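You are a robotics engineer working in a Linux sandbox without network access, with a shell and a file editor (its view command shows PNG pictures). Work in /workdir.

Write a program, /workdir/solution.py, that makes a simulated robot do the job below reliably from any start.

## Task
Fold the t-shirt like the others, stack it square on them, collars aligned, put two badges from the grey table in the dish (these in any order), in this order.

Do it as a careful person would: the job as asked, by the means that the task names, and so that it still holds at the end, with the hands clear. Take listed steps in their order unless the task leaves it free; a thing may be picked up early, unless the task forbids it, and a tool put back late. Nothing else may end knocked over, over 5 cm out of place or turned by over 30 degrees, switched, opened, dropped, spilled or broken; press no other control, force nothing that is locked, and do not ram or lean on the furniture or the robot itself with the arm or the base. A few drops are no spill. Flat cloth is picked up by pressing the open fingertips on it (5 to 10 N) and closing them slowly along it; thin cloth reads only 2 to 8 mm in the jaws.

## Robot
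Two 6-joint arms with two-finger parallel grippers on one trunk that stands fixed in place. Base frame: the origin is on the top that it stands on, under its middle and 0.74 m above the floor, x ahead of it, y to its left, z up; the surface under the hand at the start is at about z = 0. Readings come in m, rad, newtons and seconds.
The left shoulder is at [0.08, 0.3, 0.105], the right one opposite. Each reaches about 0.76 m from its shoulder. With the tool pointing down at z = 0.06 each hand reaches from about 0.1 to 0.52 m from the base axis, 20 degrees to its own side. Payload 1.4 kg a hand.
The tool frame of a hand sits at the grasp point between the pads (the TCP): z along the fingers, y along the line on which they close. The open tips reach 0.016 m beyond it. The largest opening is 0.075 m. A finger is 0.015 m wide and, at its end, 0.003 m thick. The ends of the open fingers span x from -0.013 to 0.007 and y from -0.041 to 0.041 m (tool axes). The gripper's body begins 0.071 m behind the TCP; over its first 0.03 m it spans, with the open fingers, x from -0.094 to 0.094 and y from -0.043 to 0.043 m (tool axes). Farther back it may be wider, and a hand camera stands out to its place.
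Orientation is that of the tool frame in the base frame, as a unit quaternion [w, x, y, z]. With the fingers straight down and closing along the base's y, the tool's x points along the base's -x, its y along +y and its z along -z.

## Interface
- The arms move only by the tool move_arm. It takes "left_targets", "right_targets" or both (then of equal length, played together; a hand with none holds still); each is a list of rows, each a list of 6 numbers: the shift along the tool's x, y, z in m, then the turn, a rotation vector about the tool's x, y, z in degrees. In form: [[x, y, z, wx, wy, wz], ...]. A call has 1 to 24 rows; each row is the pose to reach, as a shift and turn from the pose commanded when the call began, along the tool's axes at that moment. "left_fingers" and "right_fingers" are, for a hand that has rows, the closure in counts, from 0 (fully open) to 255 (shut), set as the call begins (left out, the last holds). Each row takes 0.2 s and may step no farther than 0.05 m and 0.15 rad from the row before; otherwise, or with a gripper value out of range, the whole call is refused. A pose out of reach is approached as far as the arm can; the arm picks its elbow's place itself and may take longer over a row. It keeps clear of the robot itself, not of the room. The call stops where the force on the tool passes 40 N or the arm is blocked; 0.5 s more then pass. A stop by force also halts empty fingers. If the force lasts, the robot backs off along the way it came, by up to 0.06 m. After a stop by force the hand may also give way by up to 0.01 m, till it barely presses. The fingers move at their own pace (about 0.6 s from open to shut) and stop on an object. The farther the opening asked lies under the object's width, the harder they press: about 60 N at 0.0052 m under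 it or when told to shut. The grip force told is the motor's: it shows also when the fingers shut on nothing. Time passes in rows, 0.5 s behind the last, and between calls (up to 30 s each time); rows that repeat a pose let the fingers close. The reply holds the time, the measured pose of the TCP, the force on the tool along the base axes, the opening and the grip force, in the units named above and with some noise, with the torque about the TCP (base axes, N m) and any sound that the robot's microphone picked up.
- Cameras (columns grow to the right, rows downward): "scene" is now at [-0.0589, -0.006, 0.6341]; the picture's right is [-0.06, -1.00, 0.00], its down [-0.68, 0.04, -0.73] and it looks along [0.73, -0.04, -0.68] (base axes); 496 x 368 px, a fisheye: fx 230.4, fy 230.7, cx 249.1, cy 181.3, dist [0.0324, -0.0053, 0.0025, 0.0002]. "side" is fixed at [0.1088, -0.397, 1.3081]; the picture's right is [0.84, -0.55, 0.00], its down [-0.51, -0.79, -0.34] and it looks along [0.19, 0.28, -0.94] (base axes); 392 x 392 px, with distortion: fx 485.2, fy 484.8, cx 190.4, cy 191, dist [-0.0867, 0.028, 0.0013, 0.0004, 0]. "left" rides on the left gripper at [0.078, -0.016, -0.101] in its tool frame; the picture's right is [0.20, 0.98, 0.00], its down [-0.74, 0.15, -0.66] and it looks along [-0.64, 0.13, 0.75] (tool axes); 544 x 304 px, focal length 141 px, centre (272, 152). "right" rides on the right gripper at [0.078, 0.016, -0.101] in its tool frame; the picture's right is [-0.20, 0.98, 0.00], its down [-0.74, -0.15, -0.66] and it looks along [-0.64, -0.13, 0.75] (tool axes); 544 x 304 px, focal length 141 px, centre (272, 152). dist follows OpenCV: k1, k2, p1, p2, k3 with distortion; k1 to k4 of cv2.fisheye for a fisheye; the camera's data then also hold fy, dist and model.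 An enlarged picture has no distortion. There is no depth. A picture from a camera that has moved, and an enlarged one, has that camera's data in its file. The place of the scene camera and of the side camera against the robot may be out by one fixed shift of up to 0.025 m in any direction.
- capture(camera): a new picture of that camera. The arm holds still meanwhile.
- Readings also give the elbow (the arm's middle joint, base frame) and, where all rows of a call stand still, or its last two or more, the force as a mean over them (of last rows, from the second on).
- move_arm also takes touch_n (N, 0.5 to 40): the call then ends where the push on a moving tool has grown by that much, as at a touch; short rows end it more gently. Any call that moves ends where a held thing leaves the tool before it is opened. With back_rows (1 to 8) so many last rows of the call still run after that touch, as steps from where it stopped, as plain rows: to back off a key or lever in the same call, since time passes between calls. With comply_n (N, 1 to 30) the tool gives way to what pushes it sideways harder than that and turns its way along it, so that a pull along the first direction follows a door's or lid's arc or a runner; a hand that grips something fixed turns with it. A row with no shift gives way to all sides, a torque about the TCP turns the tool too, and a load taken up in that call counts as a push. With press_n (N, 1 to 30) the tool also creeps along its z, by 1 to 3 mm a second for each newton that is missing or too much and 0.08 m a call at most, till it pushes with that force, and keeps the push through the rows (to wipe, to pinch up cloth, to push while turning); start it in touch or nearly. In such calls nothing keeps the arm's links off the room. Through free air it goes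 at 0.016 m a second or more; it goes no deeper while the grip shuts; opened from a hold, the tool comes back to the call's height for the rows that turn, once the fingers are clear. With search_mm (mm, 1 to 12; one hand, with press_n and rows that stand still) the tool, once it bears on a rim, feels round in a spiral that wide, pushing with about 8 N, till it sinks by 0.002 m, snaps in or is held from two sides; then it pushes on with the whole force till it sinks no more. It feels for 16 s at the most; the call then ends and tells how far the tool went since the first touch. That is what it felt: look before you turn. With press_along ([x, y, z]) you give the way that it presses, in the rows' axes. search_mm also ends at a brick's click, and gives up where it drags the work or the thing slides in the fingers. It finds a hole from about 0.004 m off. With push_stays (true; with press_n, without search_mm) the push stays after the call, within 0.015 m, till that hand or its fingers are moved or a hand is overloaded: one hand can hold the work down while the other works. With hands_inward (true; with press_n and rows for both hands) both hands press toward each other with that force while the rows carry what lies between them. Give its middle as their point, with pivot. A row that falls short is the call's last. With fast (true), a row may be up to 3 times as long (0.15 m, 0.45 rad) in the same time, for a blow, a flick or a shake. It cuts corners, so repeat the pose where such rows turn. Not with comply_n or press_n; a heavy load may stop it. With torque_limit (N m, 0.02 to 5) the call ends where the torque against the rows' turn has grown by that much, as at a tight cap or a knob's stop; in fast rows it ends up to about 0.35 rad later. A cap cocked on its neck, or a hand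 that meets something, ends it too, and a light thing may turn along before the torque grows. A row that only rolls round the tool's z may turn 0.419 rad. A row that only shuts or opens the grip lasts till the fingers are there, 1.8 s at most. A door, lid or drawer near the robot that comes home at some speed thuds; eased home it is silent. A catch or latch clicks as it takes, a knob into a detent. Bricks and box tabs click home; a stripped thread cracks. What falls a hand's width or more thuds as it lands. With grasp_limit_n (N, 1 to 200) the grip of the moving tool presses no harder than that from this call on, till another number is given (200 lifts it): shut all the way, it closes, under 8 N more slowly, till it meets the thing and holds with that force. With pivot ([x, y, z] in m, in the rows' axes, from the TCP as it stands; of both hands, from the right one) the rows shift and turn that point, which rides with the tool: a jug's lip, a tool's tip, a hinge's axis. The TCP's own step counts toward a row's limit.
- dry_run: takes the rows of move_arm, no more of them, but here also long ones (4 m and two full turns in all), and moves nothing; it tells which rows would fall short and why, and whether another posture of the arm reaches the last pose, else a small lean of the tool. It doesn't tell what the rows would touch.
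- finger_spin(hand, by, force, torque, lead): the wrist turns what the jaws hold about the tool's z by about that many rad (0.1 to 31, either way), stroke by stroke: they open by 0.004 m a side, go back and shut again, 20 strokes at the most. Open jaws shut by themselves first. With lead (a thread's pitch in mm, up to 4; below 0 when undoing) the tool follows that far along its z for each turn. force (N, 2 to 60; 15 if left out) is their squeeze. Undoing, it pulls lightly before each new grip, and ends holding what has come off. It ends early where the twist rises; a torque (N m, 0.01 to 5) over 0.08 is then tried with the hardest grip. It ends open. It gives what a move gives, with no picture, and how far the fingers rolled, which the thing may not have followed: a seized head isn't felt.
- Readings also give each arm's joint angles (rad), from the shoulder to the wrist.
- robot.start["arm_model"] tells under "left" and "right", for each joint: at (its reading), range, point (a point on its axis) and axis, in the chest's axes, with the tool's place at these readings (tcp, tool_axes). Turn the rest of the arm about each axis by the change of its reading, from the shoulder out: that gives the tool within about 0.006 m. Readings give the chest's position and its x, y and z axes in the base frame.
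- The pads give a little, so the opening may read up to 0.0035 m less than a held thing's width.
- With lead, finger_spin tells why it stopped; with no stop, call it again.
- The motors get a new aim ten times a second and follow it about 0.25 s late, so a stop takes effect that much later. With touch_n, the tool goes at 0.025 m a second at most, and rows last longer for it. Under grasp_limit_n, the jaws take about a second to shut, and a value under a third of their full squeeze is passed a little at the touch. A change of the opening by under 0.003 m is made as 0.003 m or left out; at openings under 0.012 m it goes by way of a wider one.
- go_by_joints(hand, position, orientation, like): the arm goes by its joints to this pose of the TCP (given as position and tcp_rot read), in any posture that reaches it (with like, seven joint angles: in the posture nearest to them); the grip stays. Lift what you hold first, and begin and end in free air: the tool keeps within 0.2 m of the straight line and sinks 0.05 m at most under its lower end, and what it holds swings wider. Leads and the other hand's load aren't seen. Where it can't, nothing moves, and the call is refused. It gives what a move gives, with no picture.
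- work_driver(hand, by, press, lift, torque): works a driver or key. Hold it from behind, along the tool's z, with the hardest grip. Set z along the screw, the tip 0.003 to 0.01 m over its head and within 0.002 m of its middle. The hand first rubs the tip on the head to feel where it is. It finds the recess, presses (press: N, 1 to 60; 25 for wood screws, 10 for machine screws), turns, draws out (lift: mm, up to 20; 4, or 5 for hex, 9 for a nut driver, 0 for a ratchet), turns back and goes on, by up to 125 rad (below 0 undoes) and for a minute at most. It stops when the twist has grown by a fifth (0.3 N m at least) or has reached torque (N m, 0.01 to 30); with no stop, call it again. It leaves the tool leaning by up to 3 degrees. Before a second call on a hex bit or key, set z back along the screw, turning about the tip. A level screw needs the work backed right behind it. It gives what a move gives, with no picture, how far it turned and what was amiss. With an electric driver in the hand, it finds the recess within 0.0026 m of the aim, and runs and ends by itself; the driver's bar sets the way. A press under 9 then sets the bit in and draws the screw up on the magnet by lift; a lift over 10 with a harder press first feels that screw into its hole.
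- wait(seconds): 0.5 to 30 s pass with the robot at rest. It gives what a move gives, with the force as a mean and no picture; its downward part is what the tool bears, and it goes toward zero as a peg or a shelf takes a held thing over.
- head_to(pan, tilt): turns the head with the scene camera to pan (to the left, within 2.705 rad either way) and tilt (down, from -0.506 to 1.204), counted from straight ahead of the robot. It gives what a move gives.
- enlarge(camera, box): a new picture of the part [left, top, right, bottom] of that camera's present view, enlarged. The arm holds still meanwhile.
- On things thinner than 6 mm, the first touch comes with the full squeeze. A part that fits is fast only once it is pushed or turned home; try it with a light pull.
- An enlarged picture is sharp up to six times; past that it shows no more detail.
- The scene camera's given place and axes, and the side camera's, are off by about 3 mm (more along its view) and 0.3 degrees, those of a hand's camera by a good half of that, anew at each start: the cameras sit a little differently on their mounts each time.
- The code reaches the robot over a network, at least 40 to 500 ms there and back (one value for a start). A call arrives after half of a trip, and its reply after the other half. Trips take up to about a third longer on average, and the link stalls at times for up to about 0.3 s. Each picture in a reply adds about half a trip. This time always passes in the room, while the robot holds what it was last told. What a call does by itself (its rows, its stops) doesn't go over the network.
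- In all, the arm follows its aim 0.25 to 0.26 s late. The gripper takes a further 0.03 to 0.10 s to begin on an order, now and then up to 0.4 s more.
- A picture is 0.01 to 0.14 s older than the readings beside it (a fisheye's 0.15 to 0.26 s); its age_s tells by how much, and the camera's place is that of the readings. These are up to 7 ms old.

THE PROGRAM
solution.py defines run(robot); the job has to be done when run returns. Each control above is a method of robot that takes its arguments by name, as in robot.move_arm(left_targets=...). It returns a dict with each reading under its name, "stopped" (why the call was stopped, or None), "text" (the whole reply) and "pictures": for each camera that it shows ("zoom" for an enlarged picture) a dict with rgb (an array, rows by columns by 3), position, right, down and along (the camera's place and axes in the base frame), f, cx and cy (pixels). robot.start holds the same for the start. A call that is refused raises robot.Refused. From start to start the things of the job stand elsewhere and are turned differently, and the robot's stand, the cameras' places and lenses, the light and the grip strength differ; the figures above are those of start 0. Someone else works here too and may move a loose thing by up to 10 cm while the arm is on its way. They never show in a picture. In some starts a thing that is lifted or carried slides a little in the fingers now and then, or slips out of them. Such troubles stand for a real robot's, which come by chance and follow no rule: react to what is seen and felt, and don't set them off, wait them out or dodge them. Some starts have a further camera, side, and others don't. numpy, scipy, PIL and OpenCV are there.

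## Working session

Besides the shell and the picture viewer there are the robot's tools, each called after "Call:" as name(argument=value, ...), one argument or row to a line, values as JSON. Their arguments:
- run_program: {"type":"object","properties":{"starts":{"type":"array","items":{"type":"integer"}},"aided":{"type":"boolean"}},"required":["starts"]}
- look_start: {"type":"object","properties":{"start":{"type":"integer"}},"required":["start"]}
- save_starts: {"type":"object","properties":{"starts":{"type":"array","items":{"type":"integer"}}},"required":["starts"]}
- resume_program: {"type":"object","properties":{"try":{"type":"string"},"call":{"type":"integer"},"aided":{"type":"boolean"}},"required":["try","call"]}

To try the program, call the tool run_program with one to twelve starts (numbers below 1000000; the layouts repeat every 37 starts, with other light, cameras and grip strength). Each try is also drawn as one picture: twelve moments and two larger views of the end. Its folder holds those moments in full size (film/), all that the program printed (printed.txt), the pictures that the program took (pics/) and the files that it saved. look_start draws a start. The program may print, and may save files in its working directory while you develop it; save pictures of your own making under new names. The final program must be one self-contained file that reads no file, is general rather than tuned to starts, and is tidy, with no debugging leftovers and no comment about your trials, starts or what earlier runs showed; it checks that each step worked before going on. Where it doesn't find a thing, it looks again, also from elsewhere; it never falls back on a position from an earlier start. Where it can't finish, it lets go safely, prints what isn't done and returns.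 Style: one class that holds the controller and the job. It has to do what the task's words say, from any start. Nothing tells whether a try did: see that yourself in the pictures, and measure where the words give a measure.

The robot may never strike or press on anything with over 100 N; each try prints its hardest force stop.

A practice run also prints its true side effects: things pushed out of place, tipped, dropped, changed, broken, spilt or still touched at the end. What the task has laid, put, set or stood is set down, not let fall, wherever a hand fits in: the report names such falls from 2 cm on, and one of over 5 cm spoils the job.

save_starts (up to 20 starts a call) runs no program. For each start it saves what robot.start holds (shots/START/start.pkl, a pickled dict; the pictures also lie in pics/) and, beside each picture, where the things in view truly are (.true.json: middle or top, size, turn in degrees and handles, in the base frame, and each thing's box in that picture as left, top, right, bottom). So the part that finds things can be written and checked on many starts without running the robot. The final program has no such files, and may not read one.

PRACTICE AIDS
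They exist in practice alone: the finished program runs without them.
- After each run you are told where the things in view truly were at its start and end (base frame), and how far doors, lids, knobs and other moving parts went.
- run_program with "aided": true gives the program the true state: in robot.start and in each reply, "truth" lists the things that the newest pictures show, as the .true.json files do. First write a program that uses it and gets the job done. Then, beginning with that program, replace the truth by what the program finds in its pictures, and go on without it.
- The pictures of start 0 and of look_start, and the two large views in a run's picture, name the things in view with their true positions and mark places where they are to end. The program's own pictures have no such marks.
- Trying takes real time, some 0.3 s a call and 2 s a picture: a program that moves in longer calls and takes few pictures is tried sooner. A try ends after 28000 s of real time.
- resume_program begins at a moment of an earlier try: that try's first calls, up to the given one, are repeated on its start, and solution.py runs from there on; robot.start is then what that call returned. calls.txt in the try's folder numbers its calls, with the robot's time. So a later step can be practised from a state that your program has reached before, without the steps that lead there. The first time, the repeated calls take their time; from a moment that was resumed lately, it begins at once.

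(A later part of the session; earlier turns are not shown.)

View /workdir/v/a.jpg

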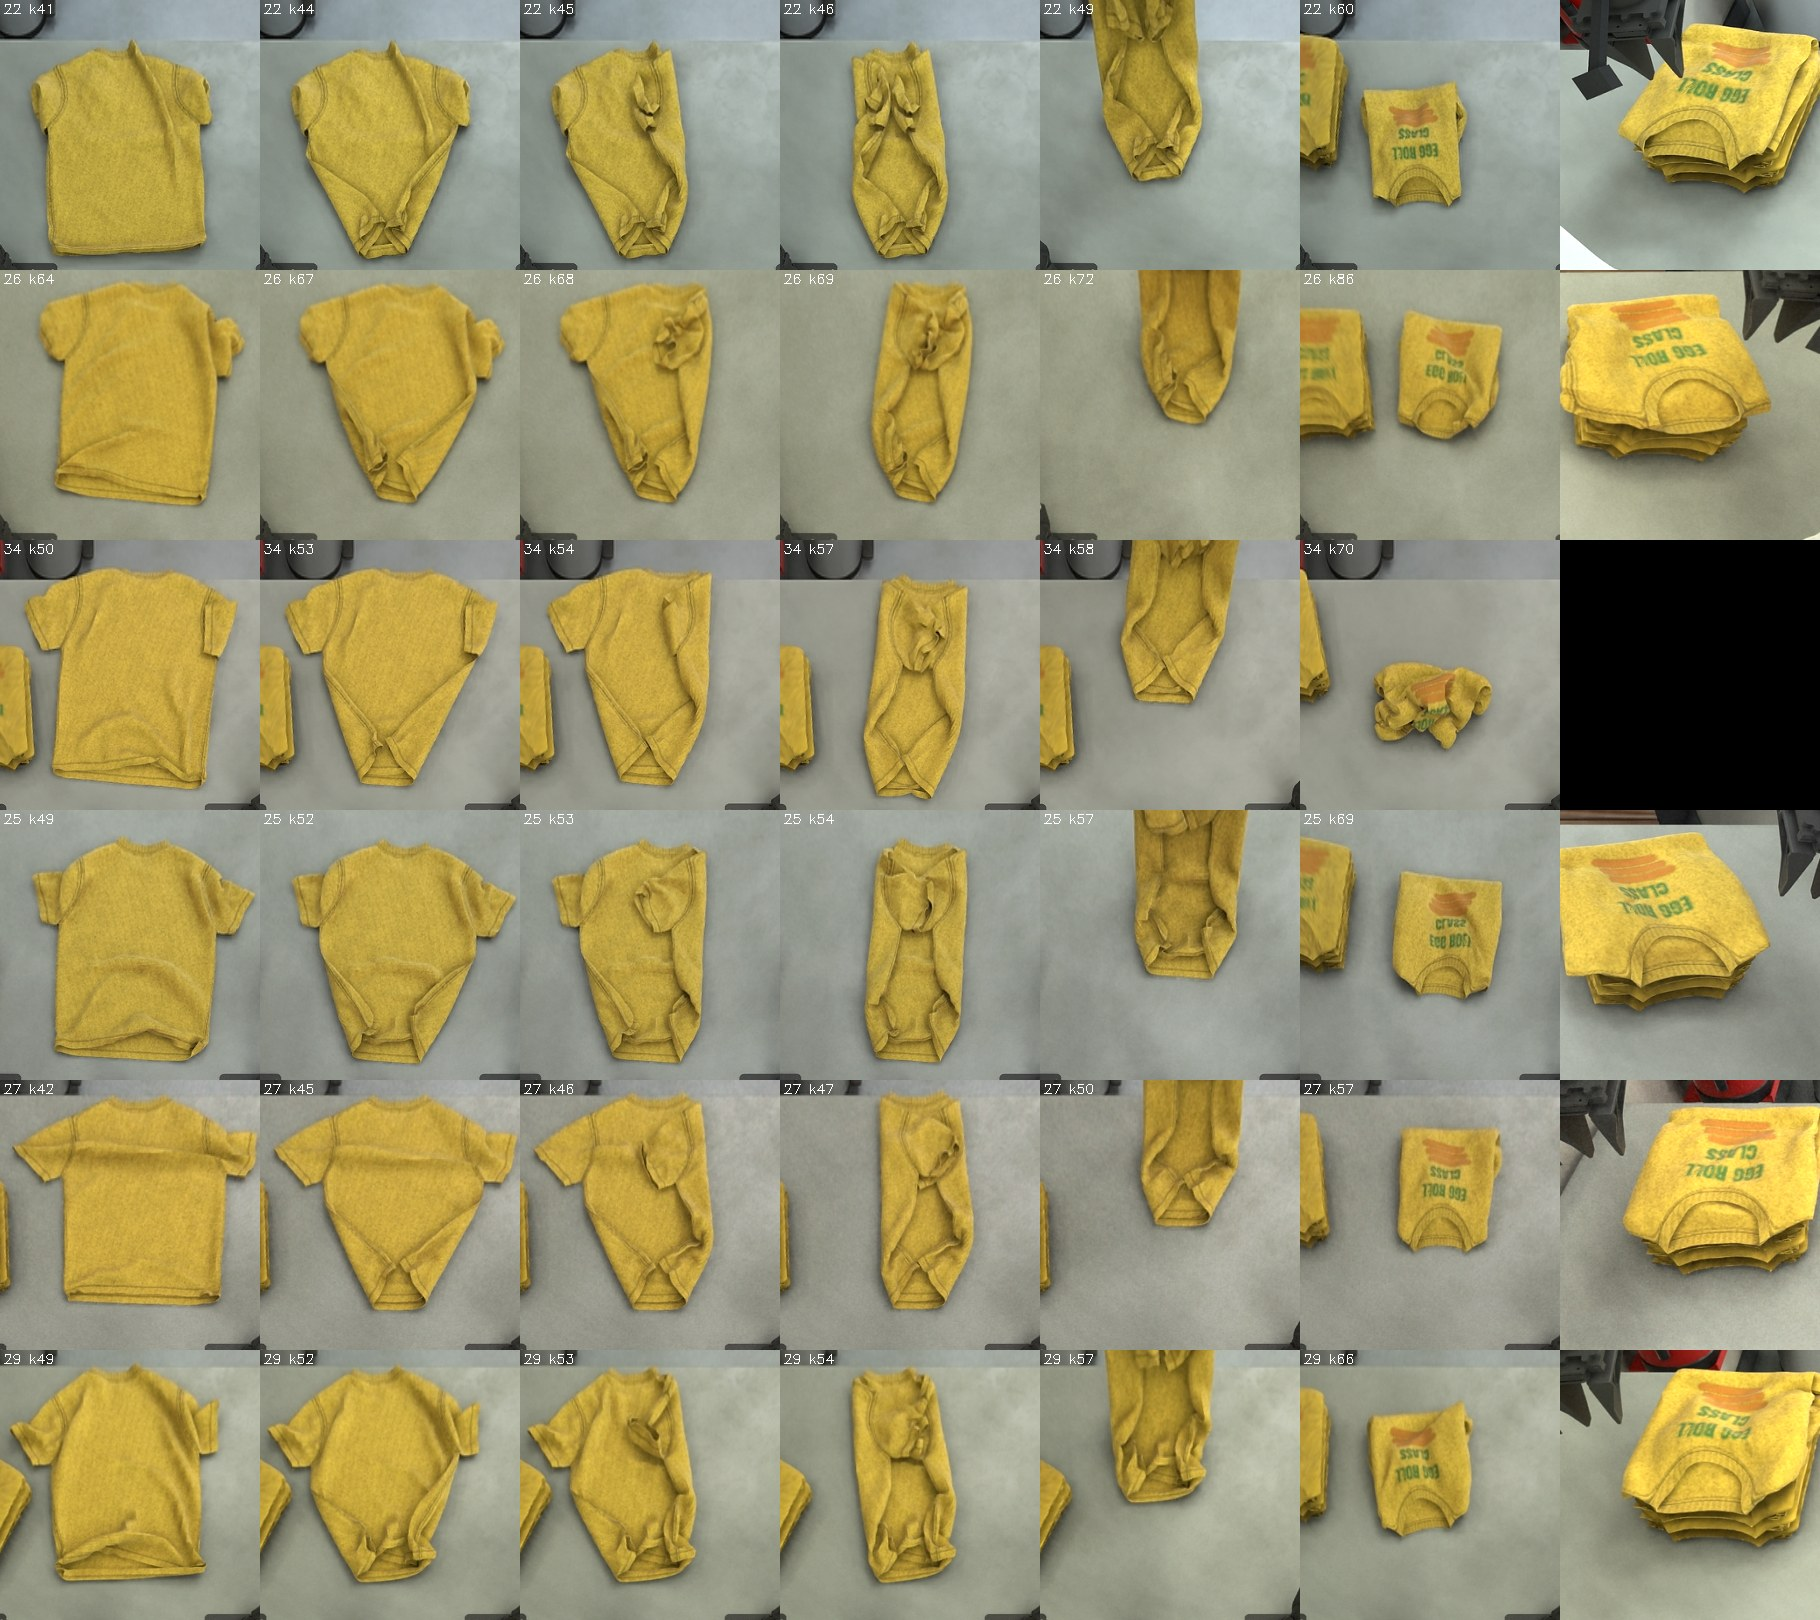

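View /workdir/v/b.jpg

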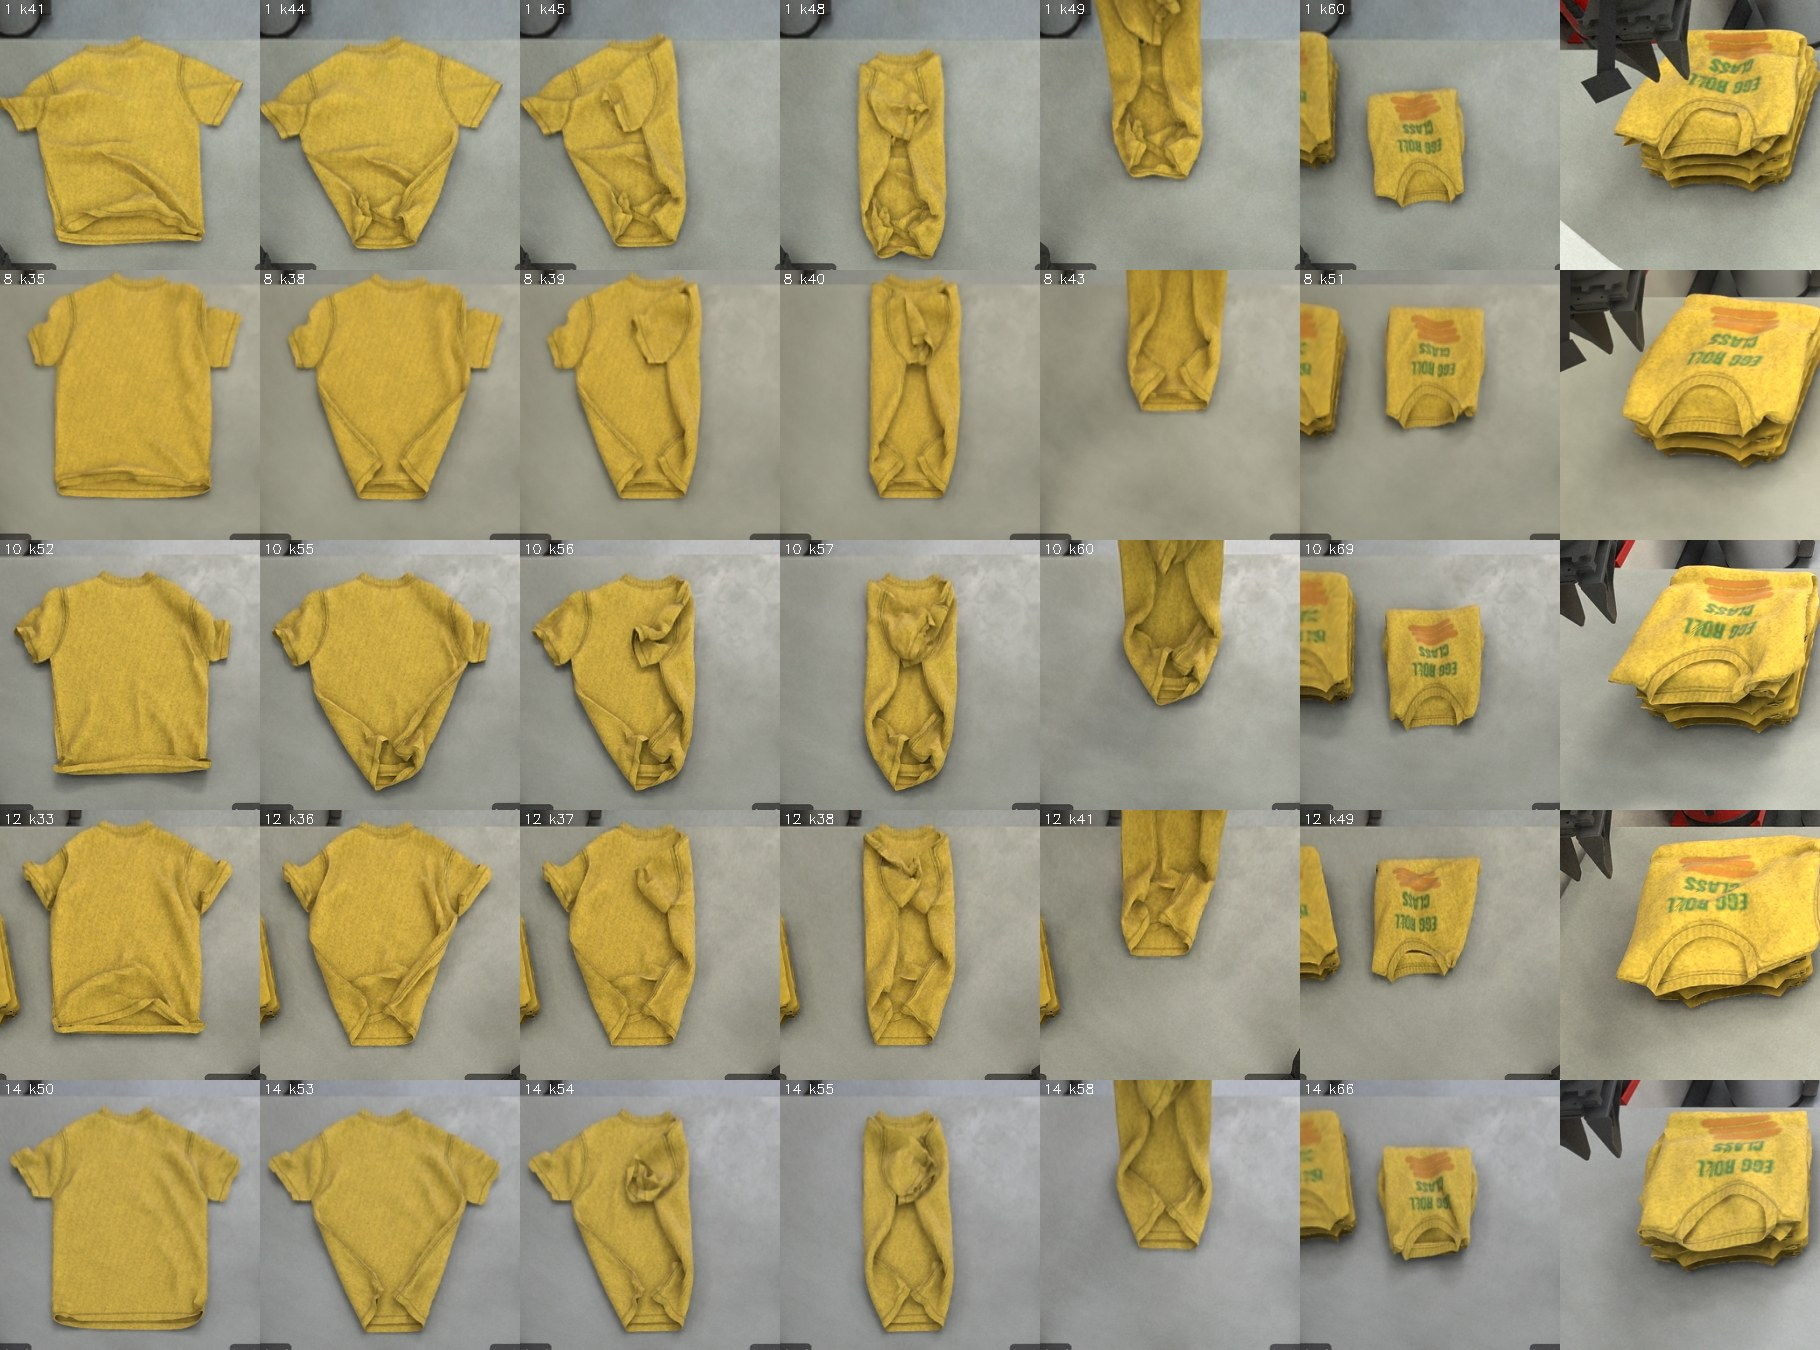

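```bash
cd /workdir; sed -n 318,443p src/a_head.py; sed -n 1,60p src/b_motion.py
```

```text
    points = holes.mean(0) + steps[:, None, None] * X + steps[:, None] * Y
    shade = cv2.GaussianBlur(np.log(sample(picture, points).mean(-1) + 5), (0, 0), 0.7)
    labels, count = ndimage.label(cv2.morphologyEx(shade, cv2.MORPH_TOPHAT, disc(0.012)) > 0.2)
    spots = [points[labels == label] for label in range(1, count + 1)]
    spots = np.array([spot.mean(0) for spot in spots if len(spot) > 12 and np.ptp(spot, axis=0).max() < 0.011])
    least, found = 0.013, None
    for spot in spots:
        away = np.linalg.norm(spots[:, None] - (holes - holes[0] + spot), axis=-1)
        square = spots[away.argmin(0)]
        flaw = away.min(0).max() + 3 * np.linalg.norm([1, -1, -1, 1] @ square)
        if flaw < least:
            least, found = flaw, square
    return found


def edge_strength(rgb, ignored):
    """For each row of a strip of the map, how strongly a straight edge runs across most of it."""
    smooth = np.log(cv2.blur(rgb, (9, 3)) + 10)
    steps = np.where(ignored[2:-2, :, None], np.nan, smooth[4:] - smooth[:-4])
    steps[:, 0] = 0
    tint = steps[..., 2] - steps[..., 0]
    return np.pad(np.abs(np.nanmedian(steps.mean(-1), axis=1)) + 3 * np.abs(np.nanmedian(tint, axis=1)), 2)


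def seeds_at(camera, spot, size):
    """First guesses at the pose of a box whose middle shows at this spot of the map."""
    middle = camera[:2] + (spot - camera[:2]) * (1 - size[2] / 2 / camera[2])
    return [np.r_[middle, yaw] for yaw in np.arange(4) * np.pi / 4]


def in_frame(pose, points):
    """Points of the table, told in the frame of a pose (x, y, yaw)."""
    return (np.asarray(points)[..., :2] - pose[:2]) @ about(Z, pose[2])[:2, :2]


def on_table(pose, points):
    """Points that are told in the frame of a pose (x, y, yaw), on the table."""
    return np.asarray(points, float) @ about(Z, -pose[2])[:2, :2] + pose[:2]


def box_distance(pose, size, points):
    """How far points lie outside a box at a pose (x, y, yaw), seen from above; negative within it."""
    beside = np.abs(in_frame(pose, points)) - np.divide(size[:2], 2)
    return np.linalg.norm(np.maximum(beside, 0), axis=-1) + np.minimum(beside.max(-1), 0)


def shirt_shape(pose):
    """Map mask of a flat shirt."""
    mask = np.zeros(GRID.shape[:2], np.uint8)
    return cv2.fillPoly(mask, [np.round(cells(on_table(pose, SHIRT))).astype(np.int32)], 1) > 0


def fold_line(along):
    """How far from the shirt's middle its sides are folded: less toward the hem, which is to lie hidden."""
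    return np.interp(along, [0.0, 0.22], [0.072, 0.083])


def centre_line(mask, far):
    """Pose (hem's middle, yaw to the collar) of a shirt whose collar lies far, from its sides and its collar.

    The more of the collar hangs over the table's far edge, the more the sides count.
    """
    points = GRID[mask]
    hem = np.percentile(points[:, 0], 2)
    lower, upper = (points[np.argsort(np.abs(points[:, 0] - hem - along))[:5000]].mean(0) for along in (0.07, 0.17))
    hidden = np.clip((hem + 0.41 - far) / 0.04, 0.1, 1.0)
    doubt = 60 * (hidden * (MAP_Y - upper[1] - 2.3 * (upper[1] - lower[1]))) ** 2
    tops = ndimage.gaussian_filter1d(np.where(mask, GRID[..., 0], 0).max(0), 1.5)
    half = round(HALF_SHIRT[-1, 1] / CELL)
    ends = (np.roll(tops, half) + np.roll(tops, -half)) / 2
    column = np.argmax(ends - 0.5 * ndimage.uniform_filter1d(tops, half) - (tops < tops.max() - 0.05) - doubt)
    collar = np.array([ends[column] if ends[column] < far - 0.005 else max(ends[column], hem + 0.405), MAP_Y[column]])
    yaw = bearing(collar - (lower + upper) / 2)
    return np.r_[collar - HALF_SHIRT[-1, 0] * heading(yaw)[:2], yaw]


def find_hem(mask, held):
    """Pose (middle, yaw into the cloth) and length of a straight edge like the hem; None if none shows.

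    The edge along which the cloth was just held is passed over.
    """
    hull = cv2.convexHull(np.float32(GRID[mask]))
    least, hem = 0.27, None
    for tolerance in 0.008, 0.014, 0.022:
        corners = cv2.approxPolyDP(hull, tolerance, True)[:, 0].astype(float)
        for start, end in zip(corners, np.roll(corners, -1, 0)):
            length = distance(start, end)
            flaw = max(3 * (length - 2 * HALF_SHIRT[0, 1]), 1.5 * (2 * HALF_SHIRT[0, 1] - length)) + (length < 0.19)
            pose = np.r_[(start + end) / 2, bearing(end - start) + np.pi / 2]
            if flaw < least and not (held and all(abs(in_frame(pose, spot)[0]) < 0.06 for spot in held)):
                depth, across = np.moveaxis(in_frame(pose, GRID), -1, 0)
                beyond = np.abs(across) - length / 2
                flaw += np.mean(~mask[(depth > 0.008) & (depth < 0.025) & (beyond < -0.02)])
                flaw += 2 * np.mean(~mask[(depth > 0.02) & (depth < 0.22) & (beyond < -0.025)])
                flaw += np.mean(mask[(depth > 0) & (depth < 0.12) & (beyond > 0.02) & (beyond < 0.06)])
                if flaw < least:
                    least, hem = flaw, (pose, length)
    return hem


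def print_pose(masks, within):
    """Pose of the shirt's print: the middle of its letters, and the yaw from these to its stripes."""
    stripes, letters = (morph(morph(masks[name] & within, cv2.MORPH_CLOSE, 0.006), cv2.MORPH_OPEN, 0.004)
                        for name in ("stripes", "letters"))
    if area(stripes) < 0.0006 or area(letters) < 0.001:
        raise RuntimeError("the shirt's print does not show")
    middle = GRID[letters].mean(0)
    return np.r_[middle, bearing(GRID[stripes].mean(0) - middle)]


def relative(pose, other):
    """Another pose, told in the frame of a pose."""
    return np.r_[in_frame(pose, other), wrap(other[2] - pose[2])]


def corner_near(points, spot, outward, radius=0.08):
    """Of the points round a spot, or else of the nearest, the one that lies farthest in a direction."""
    away = np.linalg.norm(points - spot[:2], axis=1)
    near = points[away < max(radius, away.min() + 0.02)]
    return near[np.argmax(near @ outward[:2])]


def hold_at(points, corner):
    """Where to pinch a corner of cloth: (x, y, direction in which the fingers close)."""
    spot = points[np.linalg.norm(points - corner, axis=1) < 0.036].mean(0)
    return np.r_[spot, bearing(corner - spot) + np.pi / 2]

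class ShirtJob:
    """Controller and job. A step that fails raises RuntimeError, and is then tried afresh."""

    def __init__(self, robot):
        self.robot = robot
        self.state = dict(robot.start)
        self.mirror = 1
        self.camera_shift = np.zeros(3)
        self.arm_errors = dict.fromkeys(HANDS, (np.zeros(6), np.zeros(3)))    # offsets of the joints, and their home shift
        self.overview = None
        self.table_far = self.table_left = self.table_right = None
        self.middle = 0.0           # y of the line along which the shirt is laid out
        self.pile = None            # (x, y, yaw) of the pile as last seen
        self.pile_home = None       # where the pile lay before it was moved
        self.push_height = 0.0285   # of the TCP when the fingertips clear the table and meet the pile's lowest shirt
        self.dish_home = None       # where the dish stood before it was moved
        self.dish_yaw = 0.0         # followed from look to look, as the dish's two ends are alike
        self.cloth_middle = None    # of the shirt as last seen
        self.stacked = False
        self.pile_by_print = None   # the pile's pose, told from the print of the shirt that was stacked on it

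    # ---------------------------------------------------------------- readings and kinematics

    def call(self, control, **arguments):
        try:
            reply = getattr(self.robot, control)(**arguments)
        except self.robot.Refused as refusal:
            raise RuntimeError(f"{control} was refused: {refusal}") from refusal
        self.state.update(reply)
        return reply

    def real(self, hand):
        return hand if self.mirror > 0 else OTHER[hand]

    def flip(self):
        return np.diag([1.0, self.mirror, 1.0])

    def reading(self, hand):
        """A hand's pose as the motors tell it."""
        point, (w, x, y, z) = (self.state[self.real(hand) + name] for name in ("_position", "_tcp_rot"))
        return self.flip() @ point, self.flip() @ Rotation.from_quat([x, y, z, w]).as_matrix() @ self.flip()

    def as_true(self, hand, pose):
        offsets, shift = self.arm_errors[hand]
        point, rotation = displaced(pose[0] - self.base(hand), pose[1], offsets)
        return point + self.base(hand) + shift, rotation

    def as_read(self, hand, pose):
        offsets, shift = self.arm_errors[hand]
        point, rotation = displaced(pose[0] - self.base(hand) - shift, pose[1], -offsets)
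        return point + self.base(hand), rotation

    def pose(self, hand):
        return self.as_true(hand, self.reading(hand))

    def position(self, hand):
        return self.pose(hand)[0]

    def rotation(self, hand):
```

```bash
cd /workdir; cat src/c_vision.py
```

```text
    def calibrate_head(self):
        """Find the head camera's shift from the bolt holes in the arms' foot plates."""
        sights = []
        for side in SIDE.values():
            holes = PLATE_HOLES * [1, side, 1]
            picture = self.keep('calhead', self.close_up(rectangle(holes.mean(0), 0, 0.14, 0.14)))
            seen = find_holes(picture, holes)
            if seen is not None:
                sights.append((picture, seen.mean(0), holes.mean(0)))

        def misfit(shift):
            errors = [project(picture, holes - shift) - project(picture, seen) for picture, seen, holes in sights]
            return np.concatenate([*errors, 100 * shift])

        self.camera_shift = self.camera_shift + optimize.least_squares(misfit, np.zeros(3)).x

    def calibrate_arms(self):
        """Find the offsets of the arms' joints from where the hands' cameras see the bolt holes."""
        self.arm_errors = dict.fromkeys(HANDS, (np.zeros(6), np.zeros(3)))
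        sights = {hand: [] for hand in HANDS}
        for radius, azimuth, z, pitch, lean, roll in PLATE_VIEWS:
            self.travel({hand: self.aimed(hand, self.polar(hand, radius, side * azimuth, z), pitch, side * lean, side * roll)
                         for hand, side in SIDE.items()})
            self.call("wait", seconds=0.6)
            for hand, side in SIDE.items():
                holes = PLATE_HOLES * [1, side, 1]
                picture = self.keep('cal' + hand, self.hand_view(hand, rectangle(holes.mean(0), 0, 0.19, 0.19)))
                seen = find_holes(picture, holes)
                if seen is not None:
                    sights[hand].append((self.pose(hand), picture["position"], seen, holes))

        def misfit(offsets, hand):
            self.arm_errors[hand] = offsets.copy(), home_shift(offsets)
            errors = [offsets / JOINT_DOUBT]
            for pose, camera, seen, holes in sights[hand]:
                point, rotation = self.as_true(hand, pose)
                moved = point + (np.vstack([camera, seen]) - pose[0]) @ pose[1] @ rotation.T
                error = (seen_on_table(moved[0], moved[1:]) - holes)[:, :2]
                errors += [error.mean(0) / 0.002, np.ravel(error - error.mean(0)) / 0.0004]
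            return np.concatenate(errors)

        for hand in HANDS:
            fit = optimize.least_squares(misfit, np.zeros(6), args=[hand])
            self.arm_errors[hand] = fit.x, home_shift(fit.x)
            self.note('arm', hand, len(sights[hand]), fit.x, fit.cost)

    def find_table(self, pictures):
        """The table's far edge and its two ends, from pictures in which the arms hide different parts."""
        maps = [sample(picture, level(0)) for picture in pictures]
        masks = colours(pictures[0], level(0))
        ignored = morph(masks["cloth"] | masks["blue"], cv2.MORPH_DILATE, 0.02)
        rows, span = np.nonzero(MAP_X > 0.44)[0][::-1], np.abs(MAP_Y) < 0.35
        strength = edge_strength(maps[0][rows][:, span], ignored[rows][:, span])
        first = np.argmax(strength > min(0.07, 0.6 * strength.max()))
        self.table_far = MAP_X[rows[first + np.argmax(strength[first:first + 8])]]
        span = (MAP_X > -0.04) & (MAP_X < self.table_far)
        strength = np.mean([edge_strength(rgb[span].swapaxes(0, 1), ignored[span].T) for rgb in maps], axis=0)
        strength = np.sqrt(strength * (np.abs(MAP_Y) > 0.32))
        apart = int(TABLE_LENGTH / CELL)
        near = ndimage.maximum_filter1d(strength, 15)
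        left = np.argmax(near[:-apart] + near[apart:] + 0.3 * (strength[:-apart] + strength[apart:]))
        self.table_left, self.table_right = MAP_Y[left], MAP_Y[left + apart]

    def find_pile(self, masks, camera, near=None):
        """The pile's (x, y, yaw), with the yaw pointing from the collar to the fold."""
        cloth = solid(masks["cloth"], 0.004) & (GRID[..., 0] < self.table_far + 0.08)
        depth = cv2.distanceTransform(cloth.astype(np.uint8), cv2.DIST_L2, 5) * CELL
        if near is not None:
            depth[np.linalg.norm(GRID - near[:2], axis=-1) > 0.15] = 0
        seeds = []
        while depth.max() > 0.05 and len(seeds) < 16:
            peak = GRID[np.unravel_index(np.argmax(depth), depth.shape)]
            seeds += seeds_at(camera, peak, PILE)
            depth[np.linalg.norm(GRID - peak, axis=-1) < 0.1] = 0
        if not seeds:
            raise RuntimeError("the pile was not found")
        pose = fit_box(cloth, camera, PILE, seeds)[0]
        top = seen_on_table(camera, rectangle(pose, pose[2], 0.9 * PILE[0], 0.9 * PILE[1]) + PILE[2] * Z)
        marks = masks["print"] & filled(top)
        towards_fold = GRID[marks].mean(0) - top.mean(0)[:2] if marks.any() else np.zeros(2)
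        fits = [fit_box(cloth, camera, PILE, [pose + [0, 0, quarter * np.pi / 2]]) for quarter in range(4)]
        return max(fits, key=lambda fit: fit[1] + 10 * towards_fold @ heading(fit[0][2])[:2])

    def on_top(self, camera, height):
        """Map mask of where things of this height may show on the right hand's part of the table."""
        far, right, _ = seen_on_table(camera, np.array([self.table_far - 0.008, self.table_right + 0.008, height]))
        return (GRID[..., 0] < far) & (GRID[..., 1] < 0.25) & (GRID[..., 1] > right)

    def find_dish(self, blue, camera):
        """The dish's pose, or None."""
        shapes = [filled(GRID[blob]) for blob in blobs(morph(blue & self.on_top(camera, DISH[2]), cv2.MORPH_CLOSE, 0.01))]
        fits = [fit_box(shape, camera, DISH, seeds_at(camera, GRID[shape].mean(0), DISH))
                for shape in shapes if 0.5 < area(shape) / (DISH[0] * DISH[1]) < 3.5]
        pose, quality = max(fits, key=lambda fit: fit[1], default=(None, 0))
        return pose if quality > 0.6 and pose[0] < self.table_far and pose[1] > self.table_right else None

    def survey(self):
        """Calibrate, find the table and the pile, and choose the planning frame."""
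        self.call("head_to", pan=0.0, tilt=HEAD_TILT)
        self.mirror = 1
        self.park(FRONT, FRONT)
        self.scene()
        self.calibrate_head()
        pictures = [self.keep('survey', self.scene())]
        for stance in ((ACROSS, FRONT), (FRONT, ACROSS)):
            self.park(*stance)
            pictures.append(self.keep('survey', self.scene()))
        self.find_table(pictures)
        masks = united([colours(picture, level(0)) for picture in pictures])
        pile, quality = self.find_pile(masks, pictures[0]["position"])
        self.note('survey', self.camera_shift, self.table_far, self.table_left, self.table_right, pile, quality)
        if pile[1] < 0:
            self.mirror = -self.mirror
            self.table_left, self.table_right = -self.table_right, -self.table_left
        self.pile = pile * [1, self.mirror, self.mirror]
        self.middle = max(float(np.clip(self.pile[1] - 0.38, -0.05, -0.02)), self.table_right + 0.41)
        self.calibrate_arms()
        self.look_at_pile(anew=True)

    def pile_pictures(self):
        """Pictures that between them show the whole pile, past the left arm."""
        stances = [BEHIND if self.pile[1] > 0.38 and self.table_left > 0.67 else FRONT]
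        pictures = []
        for left in stances + [ACROSS] * int(self.pile[1] > 0.31):
            self.park(left)
            pictures.append(self.keep('pile', self.close_up(rectangle(self.pile, 0, 0.42, 0.42) + 0.04 * Z)))
        return pictures

    def look_at_pile(self, anew=False):
        """Measure the pile near where it is thought to be."""
        pictures = self.pile_pictures()
        points = level(0 if self.pile_by_print is None else PILE[2] + PACKAGE_HEIGHT)
        masks, camera = united([colours(picture, points) for picture in pictures]), pictures[0]["position"]
        if anew:
            pose, quality = self.find_pile(masks, camera, self.pile)
        elif self.pile_by_print is not None:
            pose, quality = compose(print_pose(masks, filled(rectangle(self.pile, 0, 0.36, 0.36))), self.pile_by_print), 1.0
        else:
            size = (*PILE[:2], PILE[2] + PACKAGE_HEIGHT * self.stacked)
            shifts = [np.r_[reach * heading(angle)[:2], 0] for reach in (0.03, 0.08) for angle in np.arange(5) * 1.26]
            pose, quality = fit_box(solid(masks["cloth"], 0.004), camera, size, [self.pile + shift for shift in shifts])
        self.note('pile seen', pose, quality, self.slabs())
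        if quality < 0.3:
            raise RuntimeError("the pile was not seen clearly")
        self.pile = np.array([*pose[:2], wrap(pose[2])])
        return self.pile
```

```bash
cd /workdir; cat src/g_unfold.py
```

```text
    # ---------------------------------------------------------------- unfolding

    def table_grip(self, hand, hold, least_tilt=0.0, roll=0.0):
        """The pose that best pinches cloth at a hold (x, y, closing direction), with the fingertips level."""
        point = np.array([min(hold[0], self.table_far - 0.018), hold[1], TIPS])
        rolls, tilts = np.reshape(np.meshgrid(np.arange(-1.9, 1.95, 0.1), np.arange(least_tilt, 0.75, 0.06)), (2, -1))
        yaws = self.azimuth(hand, point) + rolls
        rotations = about(Z, yaws) @ about(Y, -tilts) @ DOWN
        margins = np.minimum(*(self.joints(hand, point + lift * Z, rotations)[1] for lift in (0, 0.05)))
        costs = tilts ** 2 + 0.7 * np.cos(yaws - hold[2]) ** 2 + 0.15 * (rolls - roll) ** 2
        for rotation in rotations[margins > 0.07][np.argsort(costs[margins > 0.07])]:
            if (self.off_base(hand, point, rotation) and self.wall_gap(hand, point, rotation) > 0.005
                    and not self.touches_pile(point, rotation)):
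                return point - at_height(0.008 * rotation[:, 2], 0), rotation
        raise RuntimeError("the cloth lies out of the hand's reach")

    def approach(self, grips):
        return {hand: self.route(hand, grip, height=0.12) for hand, grip in grips.items()}

    def hem_line(self):
        """How near the robot the hem is laid, for the collar to stay on the table."""
        return float(np.clip(self.table_far - 0.42, 0.115, 0.155))

    def lay_ends(self, width, final):
        """Where the hands end when they lay down cloth that they hold this far apart."""
        edge = rectangle(self.pile, self.pile[2], *PILE[:2])[:, 1].min() - PILE_MARGIN
        left = self.middle + width / 2
        if not final:
            left = min(max(left, 0.09), edge - 0.04)
        nearest = self.hem_line()
        radius = nearest + (0.01 if final else 0.02)
        ends = {}
        for hand, y in zip(HANDS, (left, left - width)):
            aside = min(abs(y - self.base(hand)[1]), radius)
            ends[hand] = np.array([max(0.06 + np.sqrt(radius ** 2 - aside ** 2), nearest), y, 0.0])
        if final:
            ends["left"][0] = ends["right"][0] = max(end[0] for end in ends.values())
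        ends["right"] = ends["left"] + width * unit(ends["right"] - ends["left"])
        return ends

    def over_end(self, hand, end, z, yaws):
        """The pose at this height on the slope down which a hand lays cloth; with yaws, the hands keep these."""
        ahead = np.interp(z, [0.04, 0.05, 0.11, 0.38, 0.47], [0.0, 0.05, 0.145, 0.41, 0.43])
        point = np.array([min(end[0] + ahead, 0.6), end[1], z])
        low_pitch = np.interp(distance(point, self.base(hand)), [0.12, 0.2], [-0.1, 0.4])
        pitch = np.interp(z, [0.05, 0.11, 0.38], [low_pitch, 0.5, 0.9])
        roll = (yaws[hand] - self.azimuth(hand, point) if yaws else
                SIDE[hand] * np.interp(z, [0.04, 0.05, 0.11, 0.38], [0.7, 0.5, 0.2, 0.0]))
        for twist in sorted(np.arange(-10, 11) * 0.1, key=abs):
            pose = self.aimed(hand, point, pitch, 0.0, roll + twist)
            if self.off_base(hand, *pose):
                break
        return pose

    def hanging(self, ends, yaws):
        """The poses in which the hands hold the cloth up before they lay it down."""
        points = {hand: end + [0.46 - (ends["left"][0] + ends["right"][0]) / 2, 0, 0.49] for hand, end in ends.items()}
        return {hand: self.aimed(hand, point, 0.9, 0.0, yaws[hand] - self.azimuth(hand, point) if yaws else 0.0)
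                for hand, point in points.items()}

    def kept_yaws(self, grips):
        """The hands' yaws that leave the corners untwisted once the line between them lies across the table."""
        turn = wrap(np.pi / 2 - bearing(grips["left"][0] - grips["right"][0]))
        return {hand: SIDE[hand] * np.clip(SIDE[hand] * (self.azimuth(hand, point) + self.wrist_angles(hand, point, rotation)[2]
                                                         + turn), -1.7, -0.35) for hand, (point, rotation) in grips.items()}

    def lift_paths(self, grips, ends, yaws):
        """From two grips on the table up to where the cloth hangs between the hands."""
        stations = []
        for poses in grips, self.hanging(ends, yaws):
            left, right = (poses[hand][0] for hand in HANDS)
            stations.append(np.r_[(left + right) / 2, wrap(bearing(left - right) - np.pi / 2), distance(left, right),
                                  np.ravel([self.wrist_angles(hand, *poses[hand]) for hand in HANDS])])
        paths = {hand: [self.shifted(hand, 0.07 * Z, grips[hand])] for hand in HANDS}
        for share, z in ((0.15, 0.2), (0.4, 0.33), (0.7, 0.43), (1.0, 0.49)):
            x, y, _, turn, width, *angles = stations[0] + (stations[1] - stations[0]) * share
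            for hand, wrist in zip(HANDS, (angles[:3], angles[3:])):
                point = np.array([x, y, z]) + SIDE[hand] * width / 2 * heading(turn + np.pi / 2)
                paths[hand].append(self.aimed(hand, point, *wrist))
        return paths

    def plan_lay(self, left, right, final):
        """Grips by which the hands can take the cloth at these holds and lift it; None if they cannot."""
        turn = wrap(np.pi / 2 - bearing(left - right))
        if abs(turn) > 2.0 or distance(left, right) < 0.15:
            return None
        ends = self.lay_ends(max(distance(left, right), HEM_SPAN * final), final)
        rolls = [np.clip(-SIDE[hand] * np.pi / 2 - turn - self.azimuth(hand, hold), -1.9, 1.9) if final else -0.6 * turn
                 for hand, hold in zip(HANDS, (left, right))]
        for tilts in (0.0, 0.0), (0.6, 0.0), (0.0, 0.6), (0.6, 0.6):
            try:
                grips = {hand: self.table_grip(hand, *choice) for hand, *choice in zip(HANDS, (left, right), tilts, rolls)}
            except RuntimeError:
                continue
            lifts = self.lift_paths(grips, ends, final and self.kept_yaws(grips))
            if self.feasible({hand: path + lifts[hand] for hand, path in self.approach(grips).items()}):
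                return grips
            self.note('no', tilts, self.state['text'][-200:])
        return None

    def look_at_hanging(self):
        """How far the upper edge of the cloth sags between the hands, and whether it hangs open with its back in view."""
        left, right = (point + 0.012 * rotation[:, 2] for point, rotation in map(self.pose, HANDS))
        drops = np.arange(-0.05, 0.42, 0.003)
        points = np.linspace(left, right, 100) - drops[:, None, None] * Z
        masks = colours(self.keep('hang', self.close_up(np.r_[points[0], points[-1]])), points)
        parts = blobs(morph(masks["cloth"], cv2.MORPH_OPEN, 0.004))
        if not parts:
            raise RuntimeError("no cloth hangs between the hands")
        sag = np.percentile(drops[np.argmax(parts[0][:, 25:75], axis=0)], 90)
        low = (drops > 0.22) & (drops < 0.37)
        return max(float(sag), 0.0), parts[0][low, 15:85].mean() > 0.85 and (masks["print"] & parts[0])[low].sum() < 60

    def hold_up(self, grips, yaws):
        """Lift the cloth by two grips and draw it taut; the hands' distance, and whether it faces the wrong way."""
        self.pinch(grips)
        width = max(distance(*map(self.position, HANDS)), HEM_SPAN * bool(yaws))
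        self.note('yaws', yaws, [self.wrist_angles(hand, *grips[hand]).round(2).tolist() for hand in HANDS])
        self.move(self.lift_paths({hand: self.pose(hand) for hand in HANDS}, self.lay_ends(width, yaws), yaws), speed=BRISK)
        for _ in range(4):
            self.check_hold()
            sag, averted = self.look_at_hanging()
            taut = min(width + 0.65 * sag, 0.295 if yaws else 0.45)
            self.note('sag', width, sag, taut, averted)
            if taut < width + (0.008 if yaws else 0.02):
                break
            width = taut
            self.carry_cloth([self.hanging(self.lay_ends(width, yaws), yaws)])
        return width, averted

    def lay_down(self, width, yaws):
        """Lay the hanging cloth down toward the robot; where the hands end."""
        ends = self.lay_ends(width, yaws)
        for _ in range(8):
            path = [{hand: self.over_end(hand, ends[hand], z, yaws) for hand in HANDS} for z in (0.47, 0.38, 0.11, 0.05, 0.032)]
            if self.feasible({hand: [pair[hand] for pair in path] for hand in HANDS}):
                break
            self.note('no end', self.state['text'][-200:])
            ends = {hand: end + 0.012 * X for hand, end in ends.items()}
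        self.carry_cloth(path, speed=0.2)
        self.note('laid', self.info('left'), self.info('right'))
        self.release()
        return list(ends.values())

    def lay_sideways(self, width):
        """Lay the hanging hem down from near to far, where the hands can swap its corners; where the hands end."""
        path = [{hand: self.aimed(hand, middle + SIDE[hand] * width / 2 * heading(turn + np.pi / 2), pitch, 0.0,
                                  0.6 * (hand == "right")) for hand in HANDS} for *middle, turn, pitch in SIDEWAYS]
        self.note('sideways', self.feasible({hand: [pair[hand] for pair in path] for hand in HANDS}), self.state['text'][-200:])
        self.carry_cloth(path, speed=0.2)
        self.release()
        return [point for point, _ in path[-1].values()]

    def lay(self, grips, kind, may_swap):
        """Lift the cloth and lay it down again: sideways, if it hangs by the hem and faces the wrong way."""
        yaws = self.kept_yaws(grips) if kind == "hem" else None
        width, averted = self.hold_up(grips, yaws)
        if yaws and may_swap and averted:
            return self.lay_sideways(width), "swap"
        return self.lay_down(width, yaws)[::-1 if kind == "new left" else 1], kind

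    def draw_out(self, points):
        """Lift the cloth by the corner that stands out most and lay it down as a rope; where that corner lies."""
        reach = np.linalg.norm(points - self.base("right")[:2], axis=1)
        room = box_distance(self.pile, PILE, points)
        scores = np.linalg.norm(points - points.mean(0), axis=1) - 0.6 * points[:, 1]
        scores -= (room < 0.06) | (points[:, 0] > self.table_far)
        hand = "right" if np.any(reach < 0.58) else "left"
        if hand == "right":
            scores -= (reach > 0.61) | (reach < 0.17)
        self.pinch({hand: self.table_grip(hand, hold_at(points, points[np.argmax(scores)]))})
        if hand == "left":
            self.let_go()
            return []
        far = np.array([min(0.46, self.table_far - 0.03), self.middle + 0.17, 0.0])
        end = np.array([0.26, self.middle - 0.25, 0.0])
        self.move({hand: [self.shifted(hand, 0.15 * Z), self.aimed(hand, at_height((self.position(hand) + far) / 2, 0.42), 0.8),
                          self.aimed(hand, far + 0.48 * Z, 1.0), self.aimed(hand, far + 0.1 * (end - far) + 0.39 * Z, 0.9),
                          self.aimed(hand, far + 0.85 * (end - far) + 0.08 * Z, 0.4),
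                          self.aimed(hand, end + 0.04 * Z, 0.3)]}, speed=BRISK)
        self.check_hold([hand])
        self.release([hand])
        return [end]

    def let_go(self):
        """After a mishap: lower whatever cloth hangs from the hands to the table, open them and take them away."""
        hanging = [hand for hand in HANDS if self.holds(hand) and self.position(hand)[2] > 0.12]
        others = [hand for hand in HANDS if hand not in hanging]
        if others:
            with contextlib.suppress(RuntimeError):
                self.release(others)
                self.travel({hand: self.waiting(hand, FRONT) for hand in others})
        if hanging:
            width = min(distance(*map(self.position, HANDS)), 0.3) if len(hanging) == 2 else 0.1
            with contextlib.suppress(RuntimeError):
                self.travel({hand: self.aimed(hand, [0.28, self.middle + SIDE[hand] * width / 2, 0.06], 0.6)
                             for hand in hanging}, speed=0.2, height=0.25)
            self.release(hanging)
        for hand in HANDS:
            with contextlib.suppress(RuntimeError):
                self.unlock(hand)

    @staticmethod
    def holds_by_hem(points, pose, length, face_up):
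        """Choices of holds (left, right, kind) on a shirt whose hem lies at a pose, the best first.

        The first lays the hem near with the print down. The others bring it to where the hands take it so.
        """
        local = in_frame(pose, points)
        rim = local[(local[:, 0] < 0.02) & (np.abs(local[:, 1]) < length / 2 + 0.02)]
        hem, corners, sleeves = [], [], []
        for side in (-1, 1) if face_up else (1, -1):
            across = side * (np.max(side * rim[:, 1], initial=length / 2 - 0.02) - 0.012)
            edge = np.min(local[np.abs(local[:, 1] - across) < 0.005, 0], initial=0.03)
            hem.append(np.r_[on_table(pose, [edge + 0.009, across]), pose[2]])
            corners.append(hold_at(points, corner_near(points, hem[-1], hem[-1][:2] - points.mean(0))))
            sleeves.append(hold_at(points, points[np.argmax(local @ [0.5, side] - (local[:, 0] < 0.7 * local[:, 0].max()))]))
        return [(*hem, "hem"), (*hem[::-1], "hem"), (*sleeves, "sleeves"),
                (corners[0], sleeves[0], "side"), (sleeves[1], corners[1], "side"), (*sleeves[::-1], "sleeves")]

    @staticmethod
    def holds_by_tips(points, ends):
        """Choices of holds on cloth that was just laid down: the newer held corner and the tip farthest away."""
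        middle = points.mean(0) if len(ends) == 1 else np.mean(ends, axis=0)[:2]
        choices = []
        for end in ends[::-1]:
            corner = corner_near(points, end, end[:2] - middle)
            if len(ends) == 1:
                tip = points[np.argmax(np.linalg.norm(points - corner, axis=1))]
            else:
                tip = points[np.argmax(np.abs((points - middle) @ heading(bearing(ends[0] - ends[1]) + np.pi / 2)[:2]))]
            old, new = hold_at(points, corner), hold_at(points, tip)
            choices += [(old, new, "new right"), (new, old, "new left")][::1 if corner[1] > tip[1] else -1]
        return choices

    def flat_pose(self, shirt):
        """The pose of a shirt that lies spread with its collar far, and how much of its hem is turned back; or None."""
        pose = centre_line(shirt, self.table_far)
        along, across = np.moveaxis(in_frame(pose, GRID), -1, 0)
        middle = shirt & (np.abs(across) < 0.12)
        turned = np.percentile(along[middle], 0.5) if middle.any() else 1.0
        core = (along > turned + 0.025) & (along < 0.385) & (GRID[..., 0] < self.table_far - 0.01)
        core &= np.abs(across) < np.interp(along, [0.3, 0.385], [0.135, 0.08])
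        spread = morph(shirt_shape(pose), cv2.MORPH_DILATE, 0.025)
        self.note('flat?', pose, turned, turned < 0.3 and shirt[core].mean(), area(shirt & ~spread))
        if turned < 0.07 and core.any() and shirt[core].mean() > 0.985 and area(shirt & ~spread) < 0.002:
            return pose, turned
        return None

    def tucked(self, shirt, pose):
        """The area that is missing at the worse shoulder of the flat shirt."""
        along, across = np.moveaxis(in_frame(pose, GRID), -1, 0)
        missing = shirt_shape(pose) & ~shirt & (along > 0.3) & (GRID[..., 0] < self.table_far)
        return max(area(missing & (np.abs(side * across - 0.122) < 0.042)) for side in SIDE.values())

    def spread_sleeves(self, shirt, pose):
        """Pinch both cuffs and draw them apart, to bring out a shoulder that lies tucked under."""
        grips, shifts = {}, {}
        for hand in HANDS:
            local = in_frame(pose, GRID[shirt]) * [1, SIDE[hand]]
            outward = local @ [0.15, 1] - (local[:, 0] < 0.19)
            cuff = local[outward > outward.max() - 0.018].mean(0)
            goal = [np.clip(cuff[0], 0.265, 0.3), np.interp(cuff[0], [0.22, 0.29], [0.205, 0.24])]
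            self.note('cuff', hand, cuff, goal)
            cuff, goal = on_table(pose, np.array([cuff, goal]) * [1, SIDE[hand]])
            grips[hand] = self.table_grip(hand, np.r_[cuff, pose[2]], 0.0, -SIDE[hand] * np.pi / 2)
            shifts[hand] = at_height(goal - cuff, 0.01)
        self.pinch(grips, opening=0.032)
        self.move({hand: [self.shifted(hand, 0.2 * shifts[hand] + 0.012 * Z), self.shifted(hand, shifts[hand])]
                   for hand in HANDS}, speed=0.06)
        self.note('spread', self.info('left'), self.info('right'))
        self.release()

    def look_at_laid(self):
        """The view and the flat pose of a shirt that was laid by its hem, after its shoulders are brought out."""
        for remaining in 2, 1, 0:
            view = self.look_at_shirt()
            flat = self.flat_pose(view["cloth"])
            self.note('tucked', flat and self.tucked(view["cloth"], flat[0]) * 1e4)
            if not (remaining and flat and area(view["print"]) < 0.0008 and self.tucked(view["cloth"], flat[0]) > 0.0012):
                break
            try:
                self.spread_sleeves(view["cloth"], flat[0])
            except RuntimeError as error:
                self.note('trouble', error)
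                self.let_go()
        return view, flat

    def next_holds(self, view, flat, ends, laid):
        """Choices of holds for the next lay, from what shows of the shirt and how it was laid last."""
        points, face_up = GRID[view["cloth"]], area(view["stripes"]) > 0.0005
        hem = find_hem(view["cloth"], ends)
        choices = []
        if flat:
            choices = self.holds_by_hem(points, compose(flat[0], flat[1] * X), 2 * HALF_SHIRT[0, 1], face_up)[2:]
        elif laid[-1:] == ["swap"]:
            edge = np.r_[np.mean(ends, axis=0)[:2], bearing(ends[0] - ends[1]) + np.pi / 2]
            choices = self.holds_by_hem(points, edge, HEM_SPAN, False)
        elif laid[-1:] == ["hem"] and area(view["cloth"]) > 0.1 and not (hem and hem[0][0] < self.table_far - 0.02):
            choices = self.holds_by_hem(points, np.r_[np.mean(ends, axis=0)[:2], 0], HEM_SPAN, face_up)[2:]
        elif hem:
            covered = abs(wrap(hem[0][2] - np.pi)) < 0.8 and area(view["print"]) < 0.0005
            choices = self.holds_by_hem(points, *hem, face_up or covered)
        choices = [choice for choice in choices if laid[-2:] != 2 * [choice[2]] and laid[-1:] != ["failed " + choice[2]]]
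        if ends and not (len(laid) > 4 and all(kind.startswith("new") for kind in laid[-5:])):
            choices += self.holds_by_tips(points, ends)
        return choices

    def unfold(self):
        """Lay the shirt down by ever better corners, till it lies flat and face down with its hem near; its pose."""
        ends, laid = [], []
        for _ in range(self.rounds):
            view, flat = self.look_at_laid() if laid[-1:] == ["hem"] else (self.look_at_shirt(), None)
            self.note('seen', area(view["cloth"]), area(view["print"]), area(view["stripes"]), view["creases"])
            if flat and area(view["print"]) < 0.0008:
                (pose, turned), leeway = flat, max(laid.count("hem") - 2, 0)
                placed = abs(pose[2]) < 0.2 and abs(pose[1] - self.middle) < 0.05 and pose[0] < min(0.21, self.table_far - 0.345)
                if (placed and view["creases"] < 0.045 + 0.008 * leeway and turned < 0.035 + 0.01 * leeway
                        and self.tucked(view["cloth"], pose) < 0.0018):
                    return pose
            kind = "rope"
            try:
                for left, right, kind in self.next_holds(view, flat, ends, laid):
                    grips = self.plan_lay(left, right, kind == "hem")
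                    self.note('pair', left, right, kind, grips is not None, self.calls)
                    if grips:
                        ends, kind = self.lay(grips, kind, laid[-1:] != ["swap"])
                        break
                else:
                    kind = "rope"
                    ends = self.draw_out(GRID[view["cloth"]])
            except RuntimeError as error:
                self.note('trouble', error)
                self.let_go()
                ends, kind = [], "failed " + kind
            laid.append(kind)
        raise RuntimeError("the shirt could not be laid flat")
```

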